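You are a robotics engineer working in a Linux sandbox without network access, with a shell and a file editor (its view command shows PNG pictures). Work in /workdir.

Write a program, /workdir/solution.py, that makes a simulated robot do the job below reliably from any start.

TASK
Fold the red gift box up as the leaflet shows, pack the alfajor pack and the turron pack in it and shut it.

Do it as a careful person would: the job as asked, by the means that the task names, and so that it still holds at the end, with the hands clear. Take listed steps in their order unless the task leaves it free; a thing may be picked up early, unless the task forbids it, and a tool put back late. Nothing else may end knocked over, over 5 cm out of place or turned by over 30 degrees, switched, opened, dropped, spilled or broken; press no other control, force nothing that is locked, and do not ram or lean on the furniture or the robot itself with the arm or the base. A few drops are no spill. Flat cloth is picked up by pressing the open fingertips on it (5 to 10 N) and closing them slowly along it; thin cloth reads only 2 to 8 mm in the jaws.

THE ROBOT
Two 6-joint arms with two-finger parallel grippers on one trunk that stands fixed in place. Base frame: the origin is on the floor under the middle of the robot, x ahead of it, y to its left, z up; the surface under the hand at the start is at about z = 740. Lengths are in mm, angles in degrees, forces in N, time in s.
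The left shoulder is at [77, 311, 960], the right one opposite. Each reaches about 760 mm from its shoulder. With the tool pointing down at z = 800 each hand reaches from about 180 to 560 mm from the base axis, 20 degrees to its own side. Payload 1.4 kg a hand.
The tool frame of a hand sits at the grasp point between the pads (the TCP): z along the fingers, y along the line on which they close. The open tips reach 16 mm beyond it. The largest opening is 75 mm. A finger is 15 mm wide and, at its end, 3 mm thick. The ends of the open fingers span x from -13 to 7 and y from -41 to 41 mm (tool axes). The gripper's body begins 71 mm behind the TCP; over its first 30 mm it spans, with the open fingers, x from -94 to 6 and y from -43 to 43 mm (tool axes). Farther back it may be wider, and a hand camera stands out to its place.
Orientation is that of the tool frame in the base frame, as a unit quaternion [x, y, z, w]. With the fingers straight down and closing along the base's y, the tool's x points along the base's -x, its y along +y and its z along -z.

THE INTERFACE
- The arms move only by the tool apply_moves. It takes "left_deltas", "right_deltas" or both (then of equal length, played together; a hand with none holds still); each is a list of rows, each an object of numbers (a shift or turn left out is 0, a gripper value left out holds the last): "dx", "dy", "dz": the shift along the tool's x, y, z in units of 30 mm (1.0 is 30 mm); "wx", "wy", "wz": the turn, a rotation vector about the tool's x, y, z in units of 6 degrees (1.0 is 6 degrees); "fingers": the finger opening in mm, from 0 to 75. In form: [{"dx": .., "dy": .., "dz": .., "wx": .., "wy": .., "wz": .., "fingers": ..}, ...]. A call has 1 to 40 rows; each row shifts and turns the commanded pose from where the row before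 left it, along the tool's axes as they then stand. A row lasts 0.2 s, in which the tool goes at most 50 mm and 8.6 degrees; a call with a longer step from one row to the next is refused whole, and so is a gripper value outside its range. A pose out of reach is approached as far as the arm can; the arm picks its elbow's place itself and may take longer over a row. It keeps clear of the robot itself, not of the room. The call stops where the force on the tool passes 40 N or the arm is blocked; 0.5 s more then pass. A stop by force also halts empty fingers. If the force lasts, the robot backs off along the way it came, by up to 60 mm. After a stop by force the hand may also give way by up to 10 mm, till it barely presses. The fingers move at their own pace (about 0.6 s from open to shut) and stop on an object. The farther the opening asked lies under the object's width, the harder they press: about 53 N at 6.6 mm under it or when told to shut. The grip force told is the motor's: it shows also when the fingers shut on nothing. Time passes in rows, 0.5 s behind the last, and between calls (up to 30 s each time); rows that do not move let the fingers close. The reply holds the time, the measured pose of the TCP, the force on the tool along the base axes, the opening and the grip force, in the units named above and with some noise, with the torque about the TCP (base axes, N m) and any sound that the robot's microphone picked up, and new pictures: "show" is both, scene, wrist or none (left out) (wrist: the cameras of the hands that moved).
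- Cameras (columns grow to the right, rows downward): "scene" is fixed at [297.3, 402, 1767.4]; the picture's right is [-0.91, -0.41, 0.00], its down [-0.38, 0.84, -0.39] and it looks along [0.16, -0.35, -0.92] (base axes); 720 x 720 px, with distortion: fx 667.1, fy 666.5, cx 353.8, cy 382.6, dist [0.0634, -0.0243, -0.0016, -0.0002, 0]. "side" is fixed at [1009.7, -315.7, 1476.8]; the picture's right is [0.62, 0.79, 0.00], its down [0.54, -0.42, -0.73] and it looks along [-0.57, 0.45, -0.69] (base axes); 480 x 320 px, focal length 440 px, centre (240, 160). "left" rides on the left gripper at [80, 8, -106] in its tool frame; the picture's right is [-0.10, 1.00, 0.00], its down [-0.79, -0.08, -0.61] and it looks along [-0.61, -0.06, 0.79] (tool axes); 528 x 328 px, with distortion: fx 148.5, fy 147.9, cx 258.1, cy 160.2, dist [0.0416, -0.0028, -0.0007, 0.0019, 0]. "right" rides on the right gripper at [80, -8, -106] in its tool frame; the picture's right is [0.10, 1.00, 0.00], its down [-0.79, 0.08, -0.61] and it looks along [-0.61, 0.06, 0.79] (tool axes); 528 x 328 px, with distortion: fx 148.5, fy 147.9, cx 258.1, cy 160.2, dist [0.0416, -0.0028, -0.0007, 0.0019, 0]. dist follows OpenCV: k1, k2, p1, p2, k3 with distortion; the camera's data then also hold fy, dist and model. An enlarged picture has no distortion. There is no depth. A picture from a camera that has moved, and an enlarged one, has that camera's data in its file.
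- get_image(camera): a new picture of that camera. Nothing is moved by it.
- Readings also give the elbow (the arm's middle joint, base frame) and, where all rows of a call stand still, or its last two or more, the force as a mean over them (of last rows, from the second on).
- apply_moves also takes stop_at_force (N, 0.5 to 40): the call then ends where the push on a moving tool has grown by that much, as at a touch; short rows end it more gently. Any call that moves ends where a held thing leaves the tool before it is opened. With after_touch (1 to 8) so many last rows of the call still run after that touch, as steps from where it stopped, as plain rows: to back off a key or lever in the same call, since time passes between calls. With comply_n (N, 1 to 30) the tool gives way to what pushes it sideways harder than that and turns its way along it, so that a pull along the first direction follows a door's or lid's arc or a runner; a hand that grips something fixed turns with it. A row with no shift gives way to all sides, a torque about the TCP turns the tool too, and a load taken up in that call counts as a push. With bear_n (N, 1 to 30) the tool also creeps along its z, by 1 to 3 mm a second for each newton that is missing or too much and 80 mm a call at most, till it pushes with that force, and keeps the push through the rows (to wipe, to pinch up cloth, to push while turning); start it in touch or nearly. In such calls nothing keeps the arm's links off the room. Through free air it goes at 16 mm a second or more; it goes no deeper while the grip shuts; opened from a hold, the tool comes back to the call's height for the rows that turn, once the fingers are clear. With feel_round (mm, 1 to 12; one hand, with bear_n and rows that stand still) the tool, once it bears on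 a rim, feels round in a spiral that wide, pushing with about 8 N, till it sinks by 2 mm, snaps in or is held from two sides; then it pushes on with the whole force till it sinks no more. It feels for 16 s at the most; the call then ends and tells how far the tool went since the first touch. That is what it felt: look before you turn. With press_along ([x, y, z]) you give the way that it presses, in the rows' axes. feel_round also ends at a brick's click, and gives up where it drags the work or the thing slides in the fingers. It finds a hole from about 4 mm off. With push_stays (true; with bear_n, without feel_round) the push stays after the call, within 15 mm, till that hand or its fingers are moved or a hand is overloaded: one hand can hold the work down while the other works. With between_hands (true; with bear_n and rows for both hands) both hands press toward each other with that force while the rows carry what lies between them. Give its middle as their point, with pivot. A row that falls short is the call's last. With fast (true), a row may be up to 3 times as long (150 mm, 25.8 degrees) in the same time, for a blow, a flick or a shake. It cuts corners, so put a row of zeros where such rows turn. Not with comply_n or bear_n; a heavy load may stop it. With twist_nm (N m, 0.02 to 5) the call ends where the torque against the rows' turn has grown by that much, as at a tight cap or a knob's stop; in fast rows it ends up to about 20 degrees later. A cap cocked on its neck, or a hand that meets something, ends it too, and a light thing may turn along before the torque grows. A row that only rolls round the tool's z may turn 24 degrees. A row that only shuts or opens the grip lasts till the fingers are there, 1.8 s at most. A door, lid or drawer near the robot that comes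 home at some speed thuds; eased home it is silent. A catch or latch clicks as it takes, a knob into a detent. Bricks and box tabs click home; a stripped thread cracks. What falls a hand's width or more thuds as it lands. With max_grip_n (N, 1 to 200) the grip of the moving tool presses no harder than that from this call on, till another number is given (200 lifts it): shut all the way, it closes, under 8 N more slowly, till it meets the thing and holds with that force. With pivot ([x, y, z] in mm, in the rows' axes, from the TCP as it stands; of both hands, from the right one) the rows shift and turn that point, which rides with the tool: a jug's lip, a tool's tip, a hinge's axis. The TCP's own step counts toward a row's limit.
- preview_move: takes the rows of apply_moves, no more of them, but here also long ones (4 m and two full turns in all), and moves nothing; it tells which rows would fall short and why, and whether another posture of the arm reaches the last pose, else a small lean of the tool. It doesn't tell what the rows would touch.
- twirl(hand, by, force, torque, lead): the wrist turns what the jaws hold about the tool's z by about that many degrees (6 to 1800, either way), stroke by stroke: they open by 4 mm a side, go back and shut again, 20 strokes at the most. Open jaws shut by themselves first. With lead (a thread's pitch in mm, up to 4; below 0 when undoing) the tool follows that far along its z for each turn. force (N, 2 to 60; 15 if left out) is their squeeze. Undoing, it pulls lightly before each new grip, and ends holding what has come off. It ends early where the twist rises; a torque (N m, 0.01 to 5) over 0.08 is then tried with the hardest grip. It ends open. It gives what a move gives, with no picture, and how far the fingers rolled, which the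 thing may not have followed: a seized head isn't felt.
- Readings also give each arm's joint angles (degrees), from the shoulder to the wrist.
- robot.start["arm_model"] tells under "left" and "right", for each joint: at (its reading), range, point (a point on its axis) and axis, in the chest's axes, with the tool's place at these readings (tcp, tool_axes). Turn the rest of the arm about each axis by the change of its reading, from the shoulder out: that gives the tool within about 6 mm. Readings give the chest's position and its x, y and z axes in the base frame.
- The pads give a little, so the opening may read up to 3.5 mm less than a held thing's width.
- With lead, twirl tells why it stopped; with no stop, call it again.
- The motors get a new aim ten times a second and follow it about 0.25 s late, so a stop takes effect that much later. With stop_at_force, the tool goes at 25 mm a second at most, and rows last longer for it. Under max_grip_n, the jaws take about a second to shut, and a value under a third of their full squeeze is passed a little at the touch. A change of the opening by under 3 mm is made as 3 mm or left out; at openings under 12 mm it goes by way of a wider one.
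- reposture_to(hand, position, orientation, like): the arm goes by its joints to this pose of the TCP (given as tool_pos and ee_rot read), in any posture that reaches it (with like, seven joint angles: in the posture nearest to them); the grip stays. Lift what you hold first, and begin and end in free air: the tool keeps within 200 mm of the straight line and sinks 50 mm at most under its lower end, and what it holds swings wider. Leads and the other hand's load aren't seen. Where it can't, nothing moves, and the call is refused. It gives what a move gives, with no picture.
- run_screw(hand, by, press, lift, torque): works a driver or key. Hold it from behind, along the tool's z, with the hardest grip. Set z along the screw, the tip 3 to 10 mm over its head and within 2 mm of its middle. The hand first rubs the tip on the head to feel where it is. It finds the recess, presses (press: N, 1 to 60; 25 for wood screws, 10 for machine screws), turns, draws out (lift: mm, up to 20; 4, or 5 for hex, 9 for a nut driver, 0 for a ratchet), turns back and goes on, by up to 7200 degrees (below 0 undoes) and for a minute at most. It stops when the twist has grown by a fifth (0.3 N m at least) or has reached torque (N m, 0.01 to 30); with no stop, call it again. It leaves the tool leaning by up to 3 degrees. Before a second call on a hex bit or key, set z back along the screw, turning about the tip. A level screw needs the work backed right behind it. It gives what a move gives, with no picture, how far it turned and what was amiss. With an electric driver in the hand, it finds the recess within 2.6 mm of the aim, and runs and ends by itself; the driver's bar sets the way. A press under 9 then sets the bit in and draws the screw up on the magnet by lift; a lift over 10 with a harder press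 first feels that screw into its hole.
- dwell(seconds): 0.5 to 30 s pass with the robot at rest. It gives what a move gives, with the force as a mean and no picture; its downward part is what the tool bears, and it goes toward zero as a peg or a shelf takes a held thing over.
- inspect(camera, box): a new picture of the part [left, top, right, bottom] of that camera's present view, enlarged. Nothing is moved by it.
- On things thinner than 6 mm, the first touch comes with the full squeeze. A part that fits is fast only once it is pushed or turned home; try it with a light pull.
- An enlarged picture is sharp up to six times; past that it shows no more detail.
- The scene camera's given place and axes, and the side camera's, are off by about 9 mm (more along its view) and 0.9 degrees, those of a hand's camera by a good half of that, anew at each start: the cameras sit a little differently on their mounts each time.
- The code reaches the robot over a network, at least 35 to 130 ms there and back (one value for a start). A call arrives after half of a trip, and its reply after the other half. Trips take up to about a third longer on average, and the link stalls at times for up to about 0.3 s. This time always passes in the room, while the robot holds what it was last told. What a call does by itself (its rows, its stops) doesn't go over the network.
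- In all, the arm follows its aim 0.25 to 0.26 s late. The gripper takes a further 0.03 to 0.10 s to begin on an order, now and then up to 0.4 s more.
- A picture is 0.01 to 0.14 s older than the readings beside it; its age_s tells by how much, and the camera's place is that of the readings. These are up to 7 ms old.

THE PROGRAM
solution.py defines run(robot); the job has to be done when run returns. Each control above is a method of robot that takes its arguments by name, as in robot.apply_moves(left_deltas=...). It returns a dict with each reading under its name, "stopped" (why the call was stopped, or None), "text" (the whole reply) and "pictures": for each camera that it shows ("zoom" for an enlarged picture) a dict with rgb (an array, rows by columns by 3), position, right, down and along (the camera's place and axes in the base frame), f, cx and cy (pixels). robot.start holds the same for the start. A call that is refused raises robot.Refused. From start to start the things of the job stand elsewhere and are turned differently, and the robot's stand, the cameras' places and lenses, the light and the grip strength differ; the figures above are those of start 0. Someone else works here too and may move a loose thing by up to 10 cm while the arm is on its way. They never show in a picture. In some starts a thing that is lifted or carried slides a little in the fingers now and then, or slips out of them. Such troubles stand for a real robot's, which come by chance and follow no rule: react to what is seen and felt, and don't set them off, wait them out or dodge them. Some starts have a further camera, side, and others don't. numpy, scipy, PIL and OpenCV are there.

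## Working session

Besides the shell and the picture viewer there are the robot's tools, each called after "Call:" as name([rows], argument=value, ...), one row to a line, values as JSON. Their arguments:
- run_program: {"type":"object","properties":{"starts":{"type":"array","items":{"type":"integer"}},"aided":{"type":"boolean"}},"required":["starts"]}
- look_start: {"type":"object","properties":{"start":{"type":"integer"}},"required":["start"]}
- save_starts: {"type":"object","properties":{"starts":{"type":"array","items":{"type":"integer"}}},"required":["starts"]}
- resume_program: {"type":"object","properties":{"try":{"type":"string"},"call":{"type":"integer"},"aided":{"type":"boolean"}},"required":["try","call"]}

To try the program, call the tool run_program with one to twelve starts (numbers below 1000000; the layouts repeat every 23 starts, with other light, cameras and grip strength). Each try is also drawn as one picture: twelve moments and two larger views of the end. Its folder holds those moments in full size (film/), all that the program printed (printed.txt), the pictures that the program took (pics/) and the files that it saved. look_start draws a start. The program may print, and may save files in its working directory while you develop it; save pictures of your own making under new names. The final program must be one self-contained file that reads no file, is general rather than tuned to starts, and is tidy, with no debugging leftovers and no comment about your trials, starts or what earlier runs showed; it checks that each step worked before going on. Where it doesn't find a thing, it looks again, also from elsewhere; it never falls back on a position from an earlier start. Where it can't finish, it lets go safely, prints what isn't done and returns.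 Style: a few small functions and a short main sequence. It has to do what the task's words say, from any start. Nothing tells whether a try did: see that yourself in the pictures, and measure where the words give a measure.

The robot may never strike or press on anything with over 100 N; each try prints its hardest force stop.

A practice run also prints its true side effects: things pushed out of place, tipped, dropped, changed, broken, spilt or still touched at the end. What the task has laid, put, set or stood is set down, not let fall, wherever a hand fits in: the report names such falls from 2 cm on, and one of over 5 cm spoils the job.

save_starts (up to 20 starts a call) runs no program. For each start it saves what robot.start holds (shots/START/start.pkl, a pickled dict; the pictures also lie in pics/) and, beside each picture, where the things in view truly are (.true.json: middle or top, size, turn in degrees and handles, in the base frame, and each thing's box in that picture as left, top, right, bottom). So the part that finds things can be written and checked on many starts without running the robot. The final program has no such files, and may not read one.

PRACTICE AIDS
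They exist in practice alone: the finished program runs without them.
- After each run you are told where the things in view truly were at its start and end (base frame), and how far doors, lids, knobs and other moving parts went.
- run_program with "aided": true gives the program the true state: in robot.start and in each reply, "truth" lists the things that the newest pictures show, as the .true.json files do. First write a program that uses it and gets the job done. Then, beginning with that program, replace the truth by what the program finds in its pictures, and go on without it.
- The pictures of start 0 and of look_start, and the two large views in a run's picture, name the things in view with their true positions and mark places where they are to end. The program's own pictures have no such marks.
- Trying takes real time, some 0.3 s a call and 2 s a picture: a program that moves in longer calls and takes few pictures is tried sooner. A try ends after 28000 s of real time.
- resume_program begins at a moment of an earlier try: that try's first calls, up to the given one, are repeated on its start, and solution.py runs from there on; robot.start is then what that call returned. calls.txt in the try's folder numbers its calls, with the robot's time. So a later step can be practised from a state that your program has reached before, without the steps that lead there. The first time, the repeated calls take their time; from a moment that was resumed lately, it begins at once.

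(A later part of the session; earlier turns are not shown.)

```bash
cd /workdir && cp -r src src_075 && cat ov.sh && ./ov.sh 075
```

```text
#!/bin/bash
# ov.sh <run no>: failures and sounds per start
for d in /workdir/runs/$1*; do echo "${d##*/}: $(grep -E "FAILED|!!| room |before end" $d/log.txt | grep -v "click, click" | sed -E 's/=== state before //; s/ call [0-9]+//; s/ \(the readings.*//; s/the commanded pose.*//; s/  +/ /g' | cut -c1-130 | tr '\n' ';')"; done
075_start208: [3 2s] box [384. 116.] 144 room 188.0 672.0 -172.62431154761603;[154 198s] !! stopped in row 17 (left hand): the held thing left the tool; ;[277 460s] !! stopped in row 8 (right hand): the held thing left the tool; ;[322 543s] room 24.8 1 [0. 0.];[338 570s] room 27.2 0 [0. 0.];[427 742s] end;
075_start209: [3 2s] box [472. 252.] -116 room 280.0 716.0 -55.48146019458311;[262 424s] FAILED close_right_side the right side wall does not stand off the table;[318 533s] !! stopped in row 2 (right hand): the held thing left the tool; ;[363 616s] !! stopped in row 2 (left hand): the force on the tool passed its limit at 43 N;[379 639s] room 10.4 1 [0. 0.];[395 665s] room 48.1 0 [0. 0.];[484 840s] end;
075_start210: [3 2s] box [468. 208.] -32 room 228.0 720.0 13.830083852162971;[208 357s] FAILED close_right_side the right side wall does not stand off the table;[254 450s] !! stopped in row 3 (right hand): the held thing left the tool; ;[276 490s] FAILED close_left_side the left side wall does not stand off the table;[302 535s] room 24.8 1 [0. 0.];[307 544s] !! stopped in row 5 (right hand): the held thing left the tool; ;[307 544s] FAILED pack_alfajor a move was cut short: stopped in row 5 (right hand): the held thing left the tool; ;[318 558s] room 6.2 1 [0. 0.];[334 584s] room 22.1 0 [0. 0.];[413 736s]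 end;
075_start211: [3 2s] box [460. 212.] -8 room 280.0 716.0 -34.35545679254108;[198 347s] FAILED close_right_side the right side wall does not stand off the table;[210 370s] FAILED close_right_side the right side wall does not stand off the table;[265 480s] !! stopped in row 17 (right hand): the held thing left the tool; ;[267 482s] !! stopped in row 3 (right hand): the held thing left the tool; ;[304 553s] room 28.9 1 [0. 0.];[320 579s] room 43.7 0 [0. 0.];[399 731s] end;
075_start212: [3 2s] box [424. 168.] -72 room 224.0 696.0 -99.04334064349305;[119 157s] !! stopped in row 13 (left hand): the force on the tool passed its limit at 40 N;[263 456s] !! stopped in row 2 (right hand): the force on the tool passed its limit at 40 N;[309 547s] room 19.4 1 [0. 0.];[325 576s] room 17.5 0 [0. 0.];[414 754s] end;
075_start213: [3 2s] box [436. 120.] -120 room 284.0 748.0 -222.68516836315595;[285 489s] !! stopped in row 2 (left hand): the held thing left the tool; ;[294 503s] room 22.4 1 [0. 0.];[310 531s] room 26.1 0 [0. 0.];[389 684s] end;
075_start214: [3 2s] box [496. 112.] -4 room 328.0 848.0 -134.7601457386849;[258 484s] FAILED close_left_side the left side wall does not stand off the table;[285 532s] room 17.1 1 [0. 0.];[301 560s] room 27.2 0 [0. 0.];[380 716s] end;
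075_start215: [3 2s] box [540. 104.] 28 room 288.0 736.0 -171.59178315039836;[258 479s] room 41.5 0 [0. 0.];[274 508s] room 57.1 0 [0. 0.];[353 662s] end;
075_start216: [3 2s] box [452. 100.] -48 room 224.0 688.0 -100.67415353406153;[305 544s] !! stopped in row 9 (right hand): the held thing left the tool; ;[342 617s] room 24.9 1 [0. 0.];[347 625s] !! stopped in row 5 (right hand): the held thing left the tool; ;[347 625s] FAILED pack_alfajor a move was cut short: stopped in row 5 (right hand): the held thing left the tool; ;[358 640s] room 16.3 1 [0. 0.];[374 667s] room 53.1 0 [0. 0.];[453 826s] end;
075_start217: [3 2s] box [484. 152.] 24 room 228.0 728.0 -41.187481709475534;[254 444s] !! stopped in row 9 (right hand): the held thing left the tool; ;[293 520s] room 29.8 1 [0. 0.];[309 544s] room 48.6 0 [0. 0.];[387 690s] FAILED shut_lid the lid is not shut;[410 727s] FAILED shut_lid the lid is not shut;[434 768s] end;
075_start218: [3 2s] box [320. 148.] -112 room 152.0 612.0 -104.90409989632919;[244 416s] !! stopped in row 1 (right hand): the held thing left the tool; ;[278 482s] !! stopped in row 2 (left hand): the held thing left the tool; ;[287 496s] room 20.2 1 [0. 0.];[292 501s] room -4.3 1 [24.1 6.5];[295 504s] room -5.4 1 [24.1 6.5];[299 511s] room 19.1 1 [0. 0.];[315 540s] room 16.9 0 [0. 0.];[367 639s] !! stopped in row 14 (left hand): the held thing left the tool; ;[394 689s] FAILED shut_lid the lid is not shut;[409 715s] !! stopped in row 18 (right hand): the held thing left the tool; ;[420 736s] FAILED shut_lid the lid is not shut;[446 783s] end;
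075_start224: [3 3s] box [352. 144.] -20 room 200.0 656.0 -150.27960835220608;[256 466s] !! stopped in row 6 (right hand): the held thing left the tool; ;[291 538s] room 23.8 1 [0. 0.];[307 566s] room 38.0 0 [0. 0.];[386 723s] end;
```

```bash
cd /workdir && wc -l src/*.py && cat src/a_geo.py src/b_vis.py
```

```text
  134 src/a_geo.py
  259 src/b_vis.py
  230 src/c_arm.py
  250 src/d_job.py
  429 src/e_fold.py
  146 src/f_pack.py
  148 src/g_lid.py
   58 src/z_main.py
 1654 total
"""Fold the red gift box as its leaflet shows, pack the alfajor and the turron in it and shut it."""
import re
from contextlib import suppress
from itertools import product, zip_longest
from operator import itemgetter
from typing import NamedTuple

import cv2
import numpy as np
from scipy.ndimage import map_coordinates
from scipy.optimize import least_squares
from scipy.signal import fftconvolve
from scipy.spatial import cKDTree
from scipy.spatial.transform import Rotation

TABLE = 740.0
CARD = 3.0
X, Y, Z = np.eye(3)


class Failed(Exception):
    """A step did not work and the job cannot go on."""


# ---------------------------------------------------------------- poses (4 x 4 matrices, mm and degrees)

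def sin(degrees):
    return np.sin(np.radians(degrees))


def cos(degrees):
    return np.cos(np.radians(degrees))


def unit(v):
    return np.asarray(v, float) / np.linalg.norm(v)


def pose(shift=(0, 0, 0), turn=(0, 0, 0)):
    T = np.eye(4)
    T[:3, :3] = cv2.Rodrigues(np.radians(np.asarray(turn, float)))[0]
    T[:3, 3] = shift
    return T


def about(point, turn):
    """A turn round an axis through the point."""
    return pose(point, turn) @ pose(-np.asarray(point, float))


def on_table(x, y, yaw):
    return pose((x, y, TABLE), yaw * Z)


def place(T, points):
    return np.asarray(points, float) @ T[:3, :3].T + T[:3, 3]


def step(A, B):
    """Shift and turn from A to B, in A's axes."""
    D = inv(A) @ B
    return D[:3, 3], Rotation.from_matrix(D[:3, :3]).as_rotvec(degrees=True)


def yaw_of(T):
    return np.degrees(np.arctan2(T[1, 0], T[0, 0]))


def is_near(A, B, slack):
    """Whether two poses are within so many millimetres, and a quarter as many degrees, of each other."""
    return (np.linalg.norm(step(A, B), axis=1) < (slack, slack / 4)).all()


def wrap(angle):
    return (angle + 180) % 360 - 180


def first_good(options, merit, enough):
    """The first option with enough merit, else the one with the most."""
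    best = (-np.inf, None)
    for option in options:
        best = max(best, (merit(option), option), key=itemgetter(0))
        if best[0] >= enough:
            break
    return best[1]


inv = np.linalg.inv


# ---------------------------------------------------------------- the box
# Box axes: origin under the middle of the floor, x along its length, y toward the lid, z up.
# A panel is (parent, point on its crease, way it points when flat, outline on the flat blank).

def mirrored(half):
    return half + [(-x, y) for x, y in reversed(half)]


def make_panels():
    wall = [(90.8, 59), (90.8, 124)]
    ear = [(90, 62.7), (144.7, 62.7), (144.7, 105.8), (120.3, 119.7), (90, 121.8)]
    wing = [(82, 125.8), (96, 130.5), (109.4, 138.2), (123.5, 153.6), (137.4, 176), (137.4, 212), (82, 231.3)]
    panels = {
        "floor": (None, (0, 0), Y, mirrored([(93.2, -59), (93.2, 59)])),
        "front": ("floor", (0, -59), -Y, mirrored([(x, -y) for x, y in wall] + [(10.6, -124), (7.5, -116.5), (1, -113.5)])),
        "back": ("floor", (0, 59), Y, mirrored(wall)),
        "lid": ("back", (0, 124.2), Y, mirrored([(82.4, 124.2), (82.4, 238.8)])),
        "flap": ("lid", (0, 239), Y, mirrored([(77.1, 239), (77.1, 275), (74.3, 286), (66.5, 293.8), (54.5, 296.4)])),
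    }
    for name, s in (("left", -1), ("right", 1)):
        for part, parent, crease, outline in (
                ("front ear", "front", 90, [(x, -y) for x, y in ear]),
                ("back ear", "back", 90, ear),
                ("outer", "floor", 93.2, [(93.2, -60.3), (158.6, -60.3), (158.6, 60.3), (93.2, 60.3)]),
                ("top", name + " outer", 158.3, [(158.3, -56.4), (165.1, -56.1), (165.1, 56.1), (158.3, 56.4)]),
                ("inner", name + " top", 165.1, [(165.1, -56.1), (228, -53), (228, 53), (165.1, 56.1)]),
                ("wing", "lid", 82, wing)):
            panels[f"{name} {part}"] = (parent, (s * crease, 0), s * X, [(s * x, y) for x, y in outline])
    return panels


PANELS = make_panels()
OUTLINES = {name: np.array([(x, y, CARD / 2) for x, y in panel[3]]) for name, panel in PANELS.items()}
BLANK = np.concatenate(list(OUTLINES.values()))


def fold(box, angles):
    """Where each panel of the flat blank gets to, with the box at this pose and these creases bent."""
    frames = {None: box}
    for name, (parent, crease, way, _) in PANELS.items():
        frames[name] = frames[parent]
        if angles.get(name):
            frames[name] = frames[parent] @ about((*crease, CARD / 2), angles[name] * np.array([way[1], -way[0], 0]))
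    return frames


# ---------------------------------------------------------------- seeing

class View:
    """A picture with its camera's lens and stated pose."""

    def __init__(self, picture):
        self.rgb = cv2.GaussianBlur(np.asarray(picture["rgb"], np.float32), (0, 0), 0.6)
        r, g, b = np.moveaxis(self.rgb, 2, 0)
        self.red = (r - g) / (r + g + 20)
        self.warm = (r - b) / (r + b + 20)
        self.card = np.where(self.red > 0.28, 1.0, np.where(self.red > 0.03, -1.0, 0.0))  # 0 where the grey robot may hide it
        self.focal = np.array([picture["f"], picture.get("fy", picture["f"])])
        self.centre = np.array([picture["cx"], picture["cy"]])
        self.dist = picture.get("dist", np.zeros(5))
        self.pose = pose(picture["position"])
        self.pose[:3, :3] = Rotation.from_matrix(np.c_[picture["right"], picture["down"], picture["along"]]).as_matrix()

    def project(self, points):
        d = (np.asarray(points, float) - self.pose[:3, 3]) @ self.pose[:3, :3]
        x, y = np.moveaxis(d[..., :2] / np.maximum(d[..., 2:], 1), -1, 0)
        k1, k2, p1, p2, k3 = self.dist
        r2 = np.minimum(x * x + y * y, 6)
        k = 1 + k1 * r2 + k2 * r2 ** 2 + k3 * r2 ** 3
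        bent = [x * k + 2 * p1 * x * y + p2 * (r2 + 2 * x * x), y * k + p1 * (r2 + 2 * y * y) + 2 * p2 * x * y]
        return self.centre + self.focal * np.stack(bent, -1)

    def overlook(self, chain, radius):
        """Within the radius of a chain of links, what is not red may hide card."""
        mask = np.zeros(self.red.shape, np.uint8)
        for point in np.linspace(chain[:-1], chain[1:], 8).reshape(-1, 3):
            cv2.circle(mask, np.int32(self.project(point).clip(-2000, 2000)), int(self.focal[0] * radius / np.linalg.norm(point - self.pose[:3, 3])), 1, -1)
        self.card[(mask > 0) & (self.card < 0)] = 0

    def cover(self, frames):
        """The pixels that the card would cover."""
        mask = np.zeros(self.red.shape, np.float32)
        for name, outline in OUTLINES.items():
            ring = np.linspace(outline, np.roll(outline, -1, 0), 6, axis=1).reshape(-1, 3)
            pixels = np.clip(self.project(face(self, frames[name], ring)), -2000, 2000)
            cv2.fillPoly(mask, [np.int32(pixels * 16)], 1, shift=4)
        return mask


def sample(image, pixels):
    return map_coordinates(image, [pixels[..., 1], pixels[..., 0]], order=1, cval=np.nan)


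def face(view, frame, points):
    """Points of a panel, on the face that the camera sees."""
    normal = frame[:3, 2]
    return place(frame, points) + normal * CARD / 2 * np.sign((view.pose[:3, 3] - place(frame, points[0])) @ normal)


def rim_points(outline, spacing=5):
    """Points along a panel's edges, each with the way along the edge and the way out of the panel."""
    rows = []
    for a, b in zip(outline, np.roll(outline, -1, 0)):
        along, out = unit(b - a), np.cross(unit(b - a), Z)
        out *= np.sign(out @ (a - outline.mean(0)))
        rows += [(a + along * s, along, out) for s in np.arange(3, np.linalg.norm(b - a) - 2.9, spacing)]
    return np.array(rows)


RIMS = {name: rim_points(outline) for name, outline in OUTLINES.items()}


def rim_pixels(view, frames, shift=None):
    """The picture's places of all rim points; shift moves them a millimetre along (1) or out of (2) their edge."""
    return view.project(np.concatenate(
        [face(view, frames[name], rim[:, 0] + (rim[:, shift] if shift else 0)) for name, rim in RIMS.items()]))


def find_edges(view, frames, reach):
    """For the rim points on the card's silhouette: where red ends, looking across the edge by reach pixels."""
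    at = rim_pixels(view, frames)
    across = (rim_pixels(view, frames, 1) - at)[:, ::-1] * (1, -1)
    across /= np.linalg.norm(across, axis=1, keepdims=True) + 1e-9
    across *= np.sign(((rim_pixels(view, frames, 2) - at) * across).sum(1, keepdims=True))
    cover = view.cover(frames)
    free = (sample(cover, at + 2.5 * across) < 0.2) & (sample(cover, at + 5 * across) < 0.2)
    offsets = np.arange(-reach - 2, reach + 2.1, 0.5)
    line = at[:, None] + offsets[:, None] * across[:, None]
    red, warm = sample(view.red, line), sample(view.warm, line)
    drop = np.nan_to_num(red[:, :-8] - red[:, 8:]) * (red[:, :-8] > 0.25) * (red[:, 8:] < 0.25) * (warm[:, 8:] > 0.06)
    window = drop.argmax(1)[:, None] + np.arange(8)
    slope = np.take_along_axis(np.nan_to_num(red[:, :-1] - red[:, 1:]), window, 1).clip(1e-4) ** 2
    found = ((offsets[window] + 0.25) * slope).sum(1) / slope.sum(1)
    return at + found[:, None] * across, across, free & (drop.max(1) > 0.15)


def fit_edges(views, model, x, spread, reaches=(14, 7, 3, 2)):
    """Adjust x, held near its start by spread, till the card's outline fits the views.

    model(x) gives the panels' frames and may set the views' poses. Returns x and the edge points that fit in each view.
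    """
    def misses(x):
        frames = model(x)
        return [((rim_pixels(view, frames) - at) * across).sum(1)[ok] for view, (at, across, ok) in zip(views, edges)]

    start = np.array(x, float)
    for reach in reaches:
        frames = model(x)
        edges = [find_edges(view, frames, reach) for view in views]
        soft = reach / 5

        def cost(x):
            miss = np.concatenate(misses(x))
            return np.r_[np.sign(miss) * soft * np.sqrt(np.log1p((miss / soft) ** 2)), (x - start) / spread]

        x = least_squares(cost, x, x_scale=spread, max_nfev=12).x
    return x, [int((abs(miss) < 1).sum()) for miss in misses(x)]


GRID = 4.0
PLAN = np.stack(np.meshgrid(np.arange(0, 1000, GRID), np.arange(-600, 700, GRID), indexing="ij"), -1)


def from_above(view, image, height=0):
    """The image laid out over PLAN, at a height above the table."""
    return sample(image, view.project(np.dstack([PLAN, np.full(PLAN.shape[:2], TABLE + height)])))


def best_match(evidence, outlines_at, yaws):
    """The pose on the table at which some outlines hold the most evidence; outlines_at(yaw) gives them about the origin."""
    best = (-np.inf, None)
    for yaw in yaws:
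        shape = np.zeros((201, 201), np.float32)
        for outline in outlines_at(yaw):
            cv2.fillPoly(shape, [np.int32(outline[:, 1::-1] / GRID + 100.5)], 1)
        score = fftconvolve(evidence, shape[::-1, ::-1], "same")
        if score.max() > best[0]:
            best = (score.max(), on_table(*PLAN[np.unravel_index(score.argmax(), score.shape)], yaw))
    return best[1]


def match_box(view, near, angles, yaws):
    """Roughly where the box stands, from the red that a view shows; near is a first guess, for the perspective."""
    def outlines_at(yaw):
        frames, eye = fold(on_table(*near[:2, 3], yaw), angles), view.pose[:3, 3]
        rays = [place(frames[name], outline) - eye for name, outline in OUTLINES.items()]
        return [eye + ray * (TABLE - eye[2]) / ray[:, 2:] - near[:3, 3] for ray in rays]

    return best_match(np.nan_to_num(from_above(view, view.card)), outlines_at, yaws)


def match_angles(views, box, angles, free):
    """Roughly how far the free creases are bent, from the red that the views show."""
    def merit(name, angle):
        frames = fold(box, {**angles, name: angle})
        return sum((view.cover(frames) * view.card).sum() for view in views) - 2 * abs(angle - angles.get(name, 0))

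    for name in free:
        angles = {**angles, name: max(range(0, 121, 4), key=lambda angle: merit(name, angle))}
    return angles


def find_blank(view):
    """The flat blank's pose as this view has it; the view's own pose is put right by the blank's outline."""
    box = match_box(view, on_table(0, 0, 0), {}, range(0, 360, 4))
    frames, stated = fold(box, {}), view.pose

    def model(x):
        view.pose = stated @ pose(x[:3], x[3:])
        return frames

    _, (points,) = fit_edges([view], model, np.zeros(6), np.array([30, 30, 30, 6, 6, 6]))
    if points < 80:
        raise Failed("the flat box is not to be seen")
    return box


def free_room(view, box):
    """The bare table round the flat blank: its near edge (x), its far end (x), and where the packs and their board begin (y)."""
    card = cv2.dilate(np.uint8(from_above(view, view.cover(fold(box, {}))) > 0), np.ones((5, 5)))
    shades = [np.log(from_above(view, view.rgb[..., colour]) + 15) for colour in (0, 2)]
    edges = np.uint8((sum(np.hypot(*np.gradient(shade)) for shade in shades) > 0.13) & (card == 0))
    lines = cv2.morphologyEx(cv2.dilate(edges, np.ones((2, 1))), cv2.MORPH_OPEN, np.ones((1, 16)))
    xs, ys = PLAN[:, 0, 0], PLAN[0, :, 1]
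    x, y, _ = place(box, (0, 50, 0))
    near = max(xs[(xs < 350) & (cv2.dilate(lines, np.ones((5, 1)))[:, abs(ys) < 380].sum(1) > 75)], default=x - 150)
    far = min(xs[(xs > near + 400) & (edges[:, abs(ys - 170) < 220].sum(1) > 8)], default=near + 450)
    packs = [top for score, top in (find_label(view, name, MID_TABLE, 380) for name in LABELS) if score > SEEN]
    margins = np.array([*product((-1, 1), (-1, 1), [0])]) * (70, 50 if len(packs) == 2 else 140, 0)
    right = max((place(top, margins)[:, 1].max() for top in packs), default=y - 250)
    return near, far, right


def draw_label(ground, ink, name, cuts, foot, bars=(), rings=()):
    """A pack's top, a pixel to the millimetre: its name (letters between the cuts along x, from foot up to y = 19), bars and rings."""
    def pixel(x, y):
        return int(4 * x + 210), int(4 * y + 96)

    label = np.full((192, 420, 3), ground, np.float32)
    for letter, begin, end in zip(name, cuts, cuts[1:]):
        glyph = cv2.putText(np.zeros((90, 90), np.uint8), letter, (6, 78), cv2.FONT_HERSHEY_TRIPLEX, 3, 1, 5)
        x, y, width, height = cv2.boundingRect(glyph)
        (left, low), (right, high) = pixel(begin + 0.3, foot), pixel(end - 0.3, 19)
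        label[low:high, left:right][cv2.resize(glyph[y + height:y:-1, x:x + width], (right - left, high - low)) > 0] = ink
    for a, b, colour in bars:
        cv2.rectangle(label, pixel(*a), pixel(*b), colour, -1)
    for ring in rings:
        cv2.circle(label, pixel(*ring), 37, (205, 198, 197), -1)
        cv2.circle(label, pixel(*ring), 37, (165, 110, 60), 7)
    return cv2.resize(label, (105, 48), interpolation=cv2.INTER_AREA)


MID_TABLE = pose((450, -100, TABLE + 28))
SEEN = 0.57  # the least match of a label that is really there
LABELS = {
    "alfajor": draw_label((200, 187, 165), (105, 70, 40), "ALFAJORES", (-46, -34, -24, -15, -4.5, 3, 15, 27.5, 37.5, 46), 7.5,
                          [((27, -16), (38, -9), (160, 138, 115)), ((42, -18), (47, -11), (160, 138, 115))], [(x, -9.5) for x in (-36.3, -14, 8.5)]),
    "turron": draw_label((85, 35, 105), (205, 180, 165), "TURRON", np.linspace(-47.5, 46.5, 7), 5,
                         [((26, -17.4), (47.5, -11.4), (140, 105, 135)), ((-47, -19.9), (19.7, -0.4), (195, 155, 105))]),
}


def detail(image, grid):
    """The print in an image with this many millimetres to the pixel, rid of shadows and glare."""
    image = np.log(image.clip(0) + 30)
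    lines = cv2.GaussianBlur(image, (0, 0), 1.2 / grid) - cv2.GaussianBlur(image, (0, 0), 7 / grid)
    return lines / np.sqrt(cv2.GaussianBlur((lines ** 2).mean(2), (0, 0), 5 / grid) + 0.05 ** 2)[..., None]


def match_label(view, name, near, reach, yaws, grid=1):
    """How well a pack's label matches at best, and its pose there: in the plane of near, within reach of it, turned by one of the yaws."""
    margin = slice(4 // grid, -4 // grid)
    label = detail(cv2.resize(cv2.GaussianBlur(LABELS[name], (0, 0), 1), None, fx=1 / grid, fy=1 / grid), grid)[margin, margin]
    steps = np.arange(-reach - 60, reach + 60.1, grid)
    pixels = np.float32(view.project(place(near, np.stack(np.meshgrid(steps, steps, [0]), -1)[:, :, 0])))
    flat = cv2.remap(view.rgb, pixels, None, cv2.INTER_LINEAR)
    flat = detail(flat + np.float32(np.random.default_rng(0).normal(0, 2, flat.shape)), grid)  # the noise keeps blank places from matching
    middle, best = (len(steps) - 1) / 2, (-1, near)
    for yaw in yaws:
        turned = cv2.warpAffine(flat, cv2.getRotationMatrix2D((middle, middle), yaw, 1), flat.shape[:2], borderMode=cv2.BORDER_REFLECT)
        _, score, _, corner = cv2.minMaxLoc(cv2.matchTemplate(turned, label, cv2.TM_CCOEFF_NORMED))
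        if score > best[0]:
            shift = grid * (corner + (np.array(label.shape[1::-1]) - 1) / 2 - middle)
            best = (score, near @ pose(turn=yaw * Z) @ pose((*shift, 0)))
    return best


def find_label(view, name, near, reach):
    """The match and the pose of a pack's top, at any turn, in the plane of near."""
    _, rough = match_label(view, name, near, reach, range(0, 360, 6), 2)
    return match_label(view, name, rough, 10, range(-5, 6))


def settle_label(view, name, near, reach):
    """The same from close by, where it shows if the pack lies higher, lower or aslant."""
    score, top = find_label(view, name, near, reach)
    while True:
        ray = top[:3, 3] - view.pose[:3, 3]
        others = [pose(rise * ray / ray[2]) @ top for rise in (-8, -4, 4, 8)] + [top @ pose(turn=by * axis) for by in (-8, 8) for axis in (X, Y)]
        better, other = max((match_label(view, name, near, 0, range(-4, 5, 2)) for near in others), key=itemgetter(0))
        if better < score + 0.015:
            return score, top
        score, top = match_label(view, name, other, 0, range(-2, 3))
```

```bash
cd /workdir && cat src/c_arm.py src/d_job.py
```

```text
# ---------------------------------------------------------------- the arms

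LINKS = np.array([(20, 0, 0), (0, 0, 264), (-60, 0, 245), (0, 0, 74), (0, 0, 0), (44, 0, 166.3)])
AXES = np.array([Z, Y, Y, Y, X, Z])
LIMITS = np.array([(-148, -88, 30, -88, -88, -118), (148, 118, 175, 88, 88, 118)])
SPRINGS = np.array([235, 265, 235, 18.5, 18.5, 18.5]) * 1e3  # N mm per radian
UNREAD_SPRINGS = np.repeat([1100e3, 250e3], 3)  # the part of that give which the readings do not show
ERROR_SIZES = np.repeat([3, 3, 20, 2, 6, 1], 3)  # of the joints' zeros, the shoulder's pose and the camera's mount
BODY = [*product((-95, -44, 7), (-47, 0, 47), [-60]), *product([101], (-21, 21), (-106, -134))]  # the gripper's outermost points
HAND = BODY + [*product((-74, -14, 45), [0], [-120]), (-44, 0, -166), *product([0], (-30, 0, 30), (16, -20)), *product([-45], (-40, 40), [-30])]
TIP, PALM = (0, 0, 16), (7, 0, -65)
SLOW, STEADY, FAST = 6, 25, 100  # mm a row


class Goal(NamedTuple):
    """A true pose of the tool, the fingers' opening, and the force that the hand is to put on something with this point of the tool."""
    pose: np.ndarray
    fingers: float = None
    force: np.ndarray = np.zeros(3)
    point: tuple = TIP


def tool(tip, along, bulge, finger=0):
    """The tool with its tip at a point; finger is the y of that point on the tool, bulge the way its body stands out."""
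    z = unit(along)
    y = unit(np.cross(bulge, z))
    T = pose(tip)
    T[:3, :3] = np.c_[np.cross(y, z), y, z]
    return T @ pose((-1, -finger, -16))


def tip_height(T, opening):
    corners = [(x, y * (opening / 2 + 2.5), 16) for x in (-5, 7) for y in (-1, 1)]
    return place(T, corners)[:, 2].min() - TABLE


def resting(T, opening, height):
    """The pose shifted so that the lowest corner of the fingertips is this high above the table."""
    return pose((height - tip_height(T, opening)) * Z) @ T


def raised(T, by):
    return pose(by * Z) @ T


class Arm:
    """An arm's kinematics, with the errors by which its true poses differ from the ones it reads."""

    def __init__(self, name, side):
        self.name, self.side = name, side
        self.shoulder = np.array([60, 300 * side, 960])
        self.errors = np.zeros(18)
        self.drop = self.rests = 0
        self.command = self.read = self.force = self.opening = None

    def take(self, reading):
        self.read = pose(reading[self.name + "_tool_pos"])
        self.read[:3, :3] = Rotation.from_quat(reading[self.name + "_ee_rot"]).as_matrix()
        self.force = np.array(reading[self.name + "_contact_force"])
        self.opening = reading[self.name + "_gripper_width"]

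    def rest(self):
        """In free air the arm rests about where it was sent, so the mean of such readings tells what it holds for its command."""
        self.rests += 1
        self.command = self.command @ pose(*np.divide(step(self.command, self.read), min(self.rests, 8)))

    def chain(self, joints):
        """The frames of the six joints and of the tool."""
        frames = [pose(self.shoulder)]
        for angle, axis, link in zip(joints, AXES, LINKS):
            frames.append(frames[-1] @ pose(turn=angle * axis) @ pose(link))
        return frames

    def joints(self, T):
        """The joint angles that give this pose; not numbers if it is out of reach."""
        wrist = place(T, -LINKS[5]) - self.shoulder
        bearing = np.degrees(np.arctan2(wrist[1], wrist[0]))
        pitch, roll, spin = Rotation.from_matrix((pose(turn=-bearing * Z) @ T)[:3, :3]).as_euler("YXZ", degrees=True)
        pitch = (pitch + 30) % 360 - 30
        out, up = np.hypot(*wrist[:2]) - 20 - 74 * sin(pitch), wrist[2] - 74 * cos(pitch)
        upper, fore = np.linalg.norm(LINKS[1:3], axis=1)
        bend = (out ** 2 + up ** 2 - upper ** 2 - fore ** 2) / (2 * upper * fore)
        bend = np.arccos(bend) if abs(bend) < 1 else np.nan
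        lift = np.degrees(np.arctan2(out, up) - np.arctan2(fore * np.sin(bend), upper + fore * np.cos(bend)))
        elbow = np.degrees(bend + np.arctan2(60, 245))
        return np.array([bearing, lift, elbow, pitch - lift - elbow, roll, spin])

    def base(self):
        return pose(self.errors[6:9] - self.drop * Z) @ about(self.shoulder, self.errors[9:12])

    def give(self, joints, force, springs, point=TIP):
        """How far the soft joints give to a force on this point of the tool."""
        *frames, end = self.chain(joints)
        levers = [np.cross(F[:3, :3] @ axis, place(end, point) - F[:3, 3]) for F, axis in zip(frames, AXES)]
        return np.degrees(np.array(levers) @ force / springs)

    def placed(self, joints):
        """The tool's true pose at these readings of the joints."""
        return self.base() @ self.chain(joints + self.errors[:6])[-1]

    def true(self, read=None, force=np.zeros(3)):
        joints = self.joints(self.read if read is None else read)
        return self.placed(joints + self.give(joints, force, UNREAD_SPRINGS))

    def aim(self, goal):
        """The joint angles to ask for, with the lead that the goal's force needs."""
        joints = self.joints(inv(self.base()) @ goal.pose)
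        return joints if np.isnan(joints).any() else joints - self.errors[:6] + self.give(joints, goal.force, SPRINGS, goal.point)

    def room(self, goal):
        """The degrees that the joints have left, or the millimetres that the hand has, at this goal or the worst of these goals."""
        if not isinstance(goal, Goal):
            return min(map(self.room, goal))
        joints = self.aim(goal)
        clear = place(goal.pose, BODY)[:, 2].min() - TABLE + 4
        return np.nan_to_num(np.min([*joints - LIMITS[0], *LIMITS[1] - joints, clear]), nan=-90)

    def reach(self, goal):
        """The joint angles for a goal. Just outside the arm's range the fingertips keep their place, and the hand turns as it must."""
        def miss(joints):
            shift, turn = step(goal.pose @ pose(TIP), self.placed(joints - self.give(joints, goal.force, SPRINGS, goal.point)) @ pose(TIP))
            return np.r_[shift, turn / 4]

        if self.room(goal) > 0:
            return self.aim(goal)
        fit = least_squares(miss, np.nan_to_num(self.aim(goal), nan=45).clip(*LIMITS), bounds=LIMITS)
        dev.log("  stretched", self.name, fit.x, fit.fun * (1, 1, 1, 4, 4, 4))  #D
        if abs(fit.fun).max() > 3 or place(goal.pose, BODY)[:, 2].min() < TABLE - 4:
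            raise Failed(f"the {self.name} hand cannot reach {goal.pose[:3, 3].round()}")
        return fit.x

    def rows(self, goal, count):
        """Rows that take the command to the goal, by the joints."""
        poses = [self.chain(q)[-1] for q in np.linspace(self.joints(self.command), self.reach(goal), count + 1)]
        steps = [step(A, B) for A, B in zip(poses, poses[1:])]
        fingers = {} if goal.fingers is None else {"fingers": float(goal.fingers)}
        return [dict(zip(("dx", "dy", "dz", "wx", "wy", "wz"), np.r_[shift / 30, turn / 6].tolist()), **fingers)
                for shift, turn in steps], poses[-1]

    def row_count(self, goal, pace):
        rows, _ = self.rows(goal, 4)
        sizes = np.linalg.norm(np.array([list(row.values())[:6] for row in rows]).reshape(-1, 2, 3), axis=2) * (30, 6)
        return max(1, int(np.ceil(4 * (sizes / (pace, np.interp(pace, (SLOW, STEADY, FAST), (4, 7, 20)))).max() - 0.01)))

    def parked(self, eye):
        """A pose at the robot's side, in which the hand does not hide the middle of the table from a camera at eye."""
        def aside(goal):
            rays = place(goal.pose, HAND) - eye
            return np.linalg.norm(eye + rays * (TABLE - eye[2]) / rays[:, 2:] - (430, 130, TABLE), axis=1).min()

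        ways = [np.array([cos(bearing), self.side * sin(bearing), 0]) for bearing in (47, 70, 95)]
        return first_good((Goal(tool(self.shoulder + 250 * way, -Z, way)) for way in ways), aside, 280)


class Rig:
    """Both arms and the cameras."""

    def __init__(self, robot):
        self.robot = robot
        self.troubles = Failed, robot.Refused
        self.arms = self.left, self.right = Arm("left", 1), Arm("right", -1)
        self.scene_pose = None
        self.clicks = 0
        self.take(robot.start, rebase=True)

    def take(self, reading, rebase=False):
        self.clicks += reading["text"].count("click")
        for arm in self.arms:
            arm.take(reading)
            if rebase:
                arm.command, arm.rests = arm.read, 0

    def move(self, paths, pace=STEADY, holding=True, **options):
        """Take the arms through their goals, in step with each other.

        A move that is cut short has failed, unless the hands hold nothing and only let card slip from between the fingers.
        """
        rows, legs_done = {arm: [] for arm in paths}, []
        for done, goals in enumerate(zip_longest(*paths.values())):
            legs = [(arm, goal) for arm, goal in zip(paths, goals) if goal]
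            count = max(arm.row_count(goal, pace) for arm, goal in legs)
            legs_done += [done] * count
            for arm, goal in legs:
                more, arm.command = arm.rows(goal, count)
                rows[arm] += more
        total = len(legs_done)
        for first in range(0, total, 40):
            deltas = {arm.name + "_deltas": (rows[arm] + [{"dx": 0}] * total)[first:min(first + 40, total)] for arm in paths}
            reply = self.robot.apply_moves(**deltas, fast=pace > STEADY, **options)
            short = reply["stopped"] or "short by" in reply["text"] and "a pose was out of reach"
            self.take(reply, rebase=short)
            dev.moved(self, paths, reply)  #D
            slipped = re.search(r"row (\d+).*held thing left", short or "")
            if slipped and not holding:
                done = legs_done[min(total, first + int(slipped[1])) - 1]
                return self.move({arm: path[done:] or path[-1:] for arm, path in paths.items()}, pace, holding, **options)
            if short:
                raise Failed("a move was cut short: " + short)
        if pace == FAST:
            for arm in paths:
                arm.rest()

    def wait(self, seconds):
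        self.take(self.robot.dwell(seconds=seconds))

    def picture(self, camera):
        """A view with the pose that the robot states for it. A hand first comes to rest, as pictures are older than readings."""
        if camera != "scene":
            self.wait(0.5)
        reply = self.robot.get_image(camera=camera)
        dev.saw(reply)  #D
        return View(reply["pictures"][camera])

    def scene_view(self):
        view = self.picture("scene")
        view.pose = self.scene_pose
        for arm in self.arms:
            view.overlook(np.array(arm.chain(arm.joints(arm.read)))[:, :3, 3], 70)
        return view

    def hand_view(self, arm):
        view = self.picture(arm.name)
        view.pose = camera_pose(arm, arm.read, view.pose)
        return view


def camera_pose(arm, read, stated):
    return arm.true(read) @ inv(read) @ stated @ pose(arm.errors[12:15], arm.errors[15:])


# ---------------------------------------------------------------- keeping track of the box

class Job:
    """The robot, and what is known of the box and of the room round it."""

    def __init__(self, robot):
        self.rig = Rig(robot)
        self.box = None
        self.angles = {}
        self.loose = []  # the creases whose angles are measured at each look
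        self.near = self.far = self.right = None


def fit_box(views, box, angles, free, spread, reaches):
    """The box's pose and the angles of its free creases that fit the views, and how many edge points agree."""
    def state(x):
        return box @ pose((x[0], x[1], 0), x[2] * Z), {**angles, **dict(zip(free, x[3:]))}

    start = [0, 0, 0] + [angles.get(name, 0) for name in free]
    x, points = fit_edges(views, lambda x: fold(*state(x)), start, np.array([spread, spread, spread / 3] + [15] * len(free)), reaches)
    return *state(x), sum(points)


def locate(job, arms=(), free=()):
    """Look where the box is and how far some creases are bent; returns how far it lay from where it was thought to be."""
    before, view, turn = job.box, job.rig.scene_view(), 88 if job.angles else 180
    dev.keep(job, "scene", view, free)  #D
    elsewhere = match_box(view, before, job.angles, yaw_of(before) + np.arange(-turn, turn + 1, 4))
    guesses = [(before, job.angles)] + [(box, match_angles([view], box, job.angles, free)) for box in (before, elsewhere)]
    fits = [fit_box([view], *guess, free, 10, (10, 5, 2)) for guess in guesses]
    box, angles, points = fits[np.argmax([fit[2] - doubt for fit, doubt in zip(fits, (0, 5, 30))])]
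    dev.log("  scene fit", box[:2, 3], round(yaw_of(box), 1), [f[2] for f in fits], {k: round(angles[k]) for k in free})  #D
    if arms:
        views = [job.rig.hand_view(arm) for arm in arms]
        for arm, seen in zip(arms, views): dev.keep(job, arm.name, seen, free)  #D
        box, angles, more = max((fit_box(views, box, guess, free, 2, (5, 3, 2)) for guess in (angles, job.angles)), key=itemgetter(2))
        points += more
        dev.log("  hand fit", box[:2, 3], round(yaw_of(box), 1), more, {k: round(angles[k]) for k in free})  #D
    if points < 30 and np.average(view.card, weights=view.cover(fold(box, angles)) + 1e-9) < 0.1:
        raise Failed("the box is not to be seen")
    job.box, job.angles = box, angles
    return np.linalg.norm(place(before, OUTLINES["floor"]) - place(box, OUTLINES["floor"]), axis=1).max()


def confirm(job, expected, least, eyes=()):
    """Look whether these creases stay bent by at least this angle; from then on they count as bent by the expected ones."""
    job.angles.update(expected)
    locate(job, eyes, sorted({*job.loose, *expected}))
    for name in expected:
        if job.angles[name] < least:
            raise Failed(f"the {name} does not stay folded")
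    job.angles.update(expected)


def within_reach(arm, paths, enough=12):
    """The first of these paths for which the joints have enough room, else the one with the most."""
    return first_good(paths, arm.room, enough)


def lifted(arm, goal, by):
    """The goal raised, with the hand leaning out from the shoulder where it would not reach otherwise."""
    T = raised(goal.pose, by)
    axis = unit(np.cross(T[:3, 3] - arm.shoulder, Z))
    return within_reach(arm, (Goal(about(T[:3, 3], lean * axis) @ T, goal.fingers) for lean in (0, by / 8, by / 4)), 4)


def card_points(job):
    frames = fold(on_table(0, 0, 0) if job.box is None else job.box, job.angles)
    return np.concatenate([place(frames[name], np.linspace(rim[::2, 0], OUTLINES[name].mean(0), 5).reshape(-1, 3)) for name, rim in RIMS.items()])


def route(job, arm, goal):
    """A way up, across and down to the goal that keeps the hand as clear of the box and of the table as its reach allows."""
    card = cKDTree(card_points(job))

    def merit(way):
        if arm.room(way) < 0:
            return arm.room(way) - 1e9
        stops = [arm.joints(arm.command), *map(arm.aim, way)]
        joints = [q for a, b in zip(stops, stops[1:]) for q in np.linspace(a, b, 2 + int(abs(b - a).max() / 3))[1:]]
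        hand = np.concatenate([place(arm.placed(q), HAND) for q in joints])
        gaps = np.minimum(card.query(hand, distance_upper_bound=30)[0], hand[:, 2] - TABLE - 25)
        return -((30 - gaps).clip(0) ** 2).sum() - 300 * max(0, 3 - arm.room(way[:2]))

    goal = goal._replace(pose=arm.placed(arm.reach(goal).clip(*LIMITS + [[1], [-1]])))
    ups = [lifted(arm, Goal(arm.true()), by) for by in (0, 50, 110, 190)]
    downs = [lifted(arm, goal, by) for by in (60, 25, 0, 120, 200)]
    return first_good(([up, down, goal] for down in downs for up in ups), merit, -1)


def go(job, goals):
    job.rig.move({arm: route(job, arm, goal) for arm, goal in goals.items()}, FAST)


def park(job, *arms):
    go(job, {arm: arm.parked(job.rig.scene_pose[:3, 3]) for arm in arms})


def survey(job):
    """Find the blank and the bare table round it."""
    rig = job.rig
    rig.scene_pose = rig.picture("scene").pose
    park(job, *rig.arms)
    view = rig.scene_view()
    job.box = find_blank(view)
    rig.scene_pose = view.pose
    job.near, job.far, job.right = free_room(view, job.box)
    dev.log("box", job.box[:2, 3], round(yaw_of(job.box)), "room", job.near, job.far, job.right)  #D


def viewpoint(arm, target, forward, sideways, spin):
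    """A pose from which the hand's camera sees the target; the leans and the spin count from the way out of the shoulder."""
    out = unit((target - arm.shoulder) * (1, 1, 0))
    T = pose(turn=arm.side * sideways * out + forward * np.cross(out, Z)) @ pose(turn=arm.side * spin * Z) @ tool((0, 0, 0), -Z, out)
    sight = T[:3, :3] @ (-0.6, 0, 0.8)
    T[:3, 3] = target + 120 * Z - 130 * sight * (1, 1, 0)
    return within_reach(arm, [Goal(pose(-back * out) @ T, 75) for back in range(0, 400, 20)], 6)


def calibrate(job, arm):
    """Work out an arm's errors from its camera's views of the flat blank."""
    rig, shots = job.rig, []
    for lean in ((0, 0, 0), (0, -38, -10), (20, -30, -70), (30, 0, -40), (25, 15, 30), (0, 25, 85), (-5, -15, 50)):
        goal = viewpoint(arm, np.maximum(place(job.box, (0, 50, 0)), (430, 0, 0)), *lean)
        rig.move({arm: [goal, goal]}, FAST)
        view = rig.picture(arm.name)
        shots.append((view, arm.read, view.pose))
    park(job, arm)
    if locate(job) > 2:
        return False
    frames = fold(job.box, {})

    def model(errors):
        arm.errors = errors
        for view, read, stated in shots:
            view.pose = camera_pose(arm, read, stated)
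        return frames

    arm.errors, points = fit_edges([shot[0] for shot in shots], model, np.zeros(18), ERROR_SIZES, (28, 20, 12, 6, 3, 2))
    dev.log("calibrated", arm.name, arm.errors, points)  #D
    return min(points) > 50


def learn_arms(job):
    """Calibrate both arms. What they agree on is the scene camera's error, so all places are shifted by that."""
    rig = job.rig
    for arm in rig.arms:
        if not any(calibrate(job, arm) for _ in range(3)):
            raise Failed(f"the {arm.name} hand's camera does not agree with the arm")
    reads = {arm: tool((400, 130 * arm.side, 780), -Z, X) for arm in rig.arms}
    shift = np.mean([(read - arm.true(read))[:3, 3] for arm, read in reads.items()], 0) * (1, 1, 0)
    rig.scene_pose, job.box = pose(shift) @ rig.scene_pose, pose(shift) @ job.box
    job.near, job.far, job.right = job.near + shift[0], job.far + shift[0], job.right + shift[1]
    for arm in rig.arms:
        arm.errors[6:9] += shift
    dev.log("shift", shift)  #D


# ---------------------------------------------------------------- sliding the flat blank

HUB = np.array([0, 52, 0])  # the blank lies within 252 mm of this point
SPOTS = [(0, 267, 0), (0, -88, 0)] + [(s * x, y, 0) for x, y in ((192, 0), (126, 0), (116, -90), (116, 90), (104, 190)) for s in (-1, 1)]  # best first


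def pressing(arm, point, force, sideways=0, fingers=0):
    """The fingertips on the card at this point. The hand leans back as the reach asks, and to its own side, which makes it yield."""
    reach, out = np.linalg.norm((point - arm.shoulder)[:2]), unit((point - arm.shoulder) * (1, 1, 0))
    back, aside = np.interp(reach, (400, 640), (0, 45)), arm.side * np.interp(reach, (480, 640), (sideways, sideways / 2))
    along = cos(aside) * (sin(back) * out - cos(back) * Z) + sin(aside) * np.cross(out, Z)
    return Goal(resting(tool(point, along, out), fingers, CARD), fingers, force)


def bear_down(job, paths):
    """Move with the fingertips pressed on the card; where they come to rest tells how far off each arm's height is. Returns whether all press."""
    job.rig.move(paths)
    firm = {arm: arm.force[2] > -0.5 * path[-1].force[2] for arm, path in paths.items()}
    for arm, path in paths.items():
        high = (place(arm.true(force=arm.force), TIP) - place(path[-1].pose, TIP))[2]
        arm.drop += high if firm[arm] else min(high, -1.5)
    return all(firm.values())


def press(job, goals):
    """Set the fingertips down and press, in stages."""
    for _ in range(4):
        drops = np.array([arm.drop for arm in goals])
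        job.rig.move({arm: [Goal(raised(goal.pose, height), goal.fingers) for height in (6, 0)] for arm, goal in goals.items()}, 10)
        firm = [bear_down(job, {arm: [goal._replace(force=share * goal.force)] for arm, goal in goals.items()}) for share in (0.4, 0.8, 1)]
        dev.log("  drop", [round(float(arm.drop), 1) for arm in goals], firm)  #D
        if firm[-1] and abs(drops - [arm.drop for arm in goals]).max() < 4:
            return
    raise Failed("the fingertips do not come to press on the card")


def slide_course(job, target):
    """Poses for the blank: to where it has room to turn, round, and on to the target."""
    start, turn = job.box, wrap(yaw_of(target) - yaw_of(job.box))
    hub = place(target, HUB)
    if abs(turn) > 25:
        hub[:2] = min(hub[0], job.far - 258), max(hub[1], job.right + 258)
    stops = [np.r_[place(start, HUB)[:2], 0], np.r_[hub[:2], 0], np.r_[hub[:2], turn], np.r_[place(target, HUB)[:2], turn]]
    course = [x for a, b in zip(stops, stops[1:]) for x in np.linspace(a, b, 1 + round(abs((b - a) / (20, 20, 6)).max()))[1:]]
    return [start] + [on_table(x, y, yaw_of(start) + yaw) @ pose(-HUB) for x, y, yaw in course]


def best_stroke(job, course):
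    """The two spots by which the hands can take the blank farthest along its course, as their tracks."""
    tracks = [np.array([place(box, spot) for box in course]) for spot in SPOTS]

    def can_press(arm, track):
        reach = np.linalg.norm((track - arm.shoulder)[:, :2], axis=1)
        return (reach > 245) & (reach < 640) & (track[:, 0] > max(job.near + 20, 230))

    def length(pair):
        left, right = (tracks[spot] for spot in pair)
        good = can_press(job.rig.left, left) & can_press(job.rig.right, right) & (left[:, 1] - right[:, 1] > 110)
        return int(np.cumprod(good).sum()) * (np.linalg.norm(left[0] - right[0]) > 280)

    pair = max(sorted(product(range(len(SPOTS)), repeat=2), key=sum), key=length)
    return [tracks[spot][:length(pair)] for spot in pair]


def slide_blank(job, target):
    """Slide the flat blank to the target under the fingertips of both hands; as these creep on the card, in short strokes."""
    rig = job.rig
    for _ in range(24):
        locate(job)
        if is_near(job.box, target, 26):
            return
        course = slide_course(job, target)[:6]
        tracks = dict(zip(rig.arms, best_stroke(job, course)))
        count = len(tracks[rig.left])
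        dev.log("stroke", count, "of", len(course), [place(inv(job.box), t[:1]) for t in tracks.values()])  #D
        if count < 2:
            break
        downs = {arm: pressing(arm, track[0], -9 * Z, 38) for arm, track in tracks.items()}
        go(job, {arm: Goal(raised(goal.pose, 25), 0) for arm, goal in downs.items()})
        if locate(job) < 12:
            press(job, downs)
            bear_down(job, {arm: [pressing(arm, b, 4.5 * unit(b - a) - 9 * Z, 38) for a, b in zip(track, track[1:])] for arm, track in tracks.items()})
            job.box = course[count - 1]
        rig.move({arm: [Goal(raised(arm.true(), height)) for height in (10, 70)] for arm in rig.arms})
    raise Failed("the flat box could not be slid into reach")


def lay_out(job):
    """Lay the blank with its lid to the left, where each hand gets at one of the long walls."""
    slide_blank(job, on_table(min(max(400, job.near + 125), job.far - 245), max(90, job.right + 165), 10))
```

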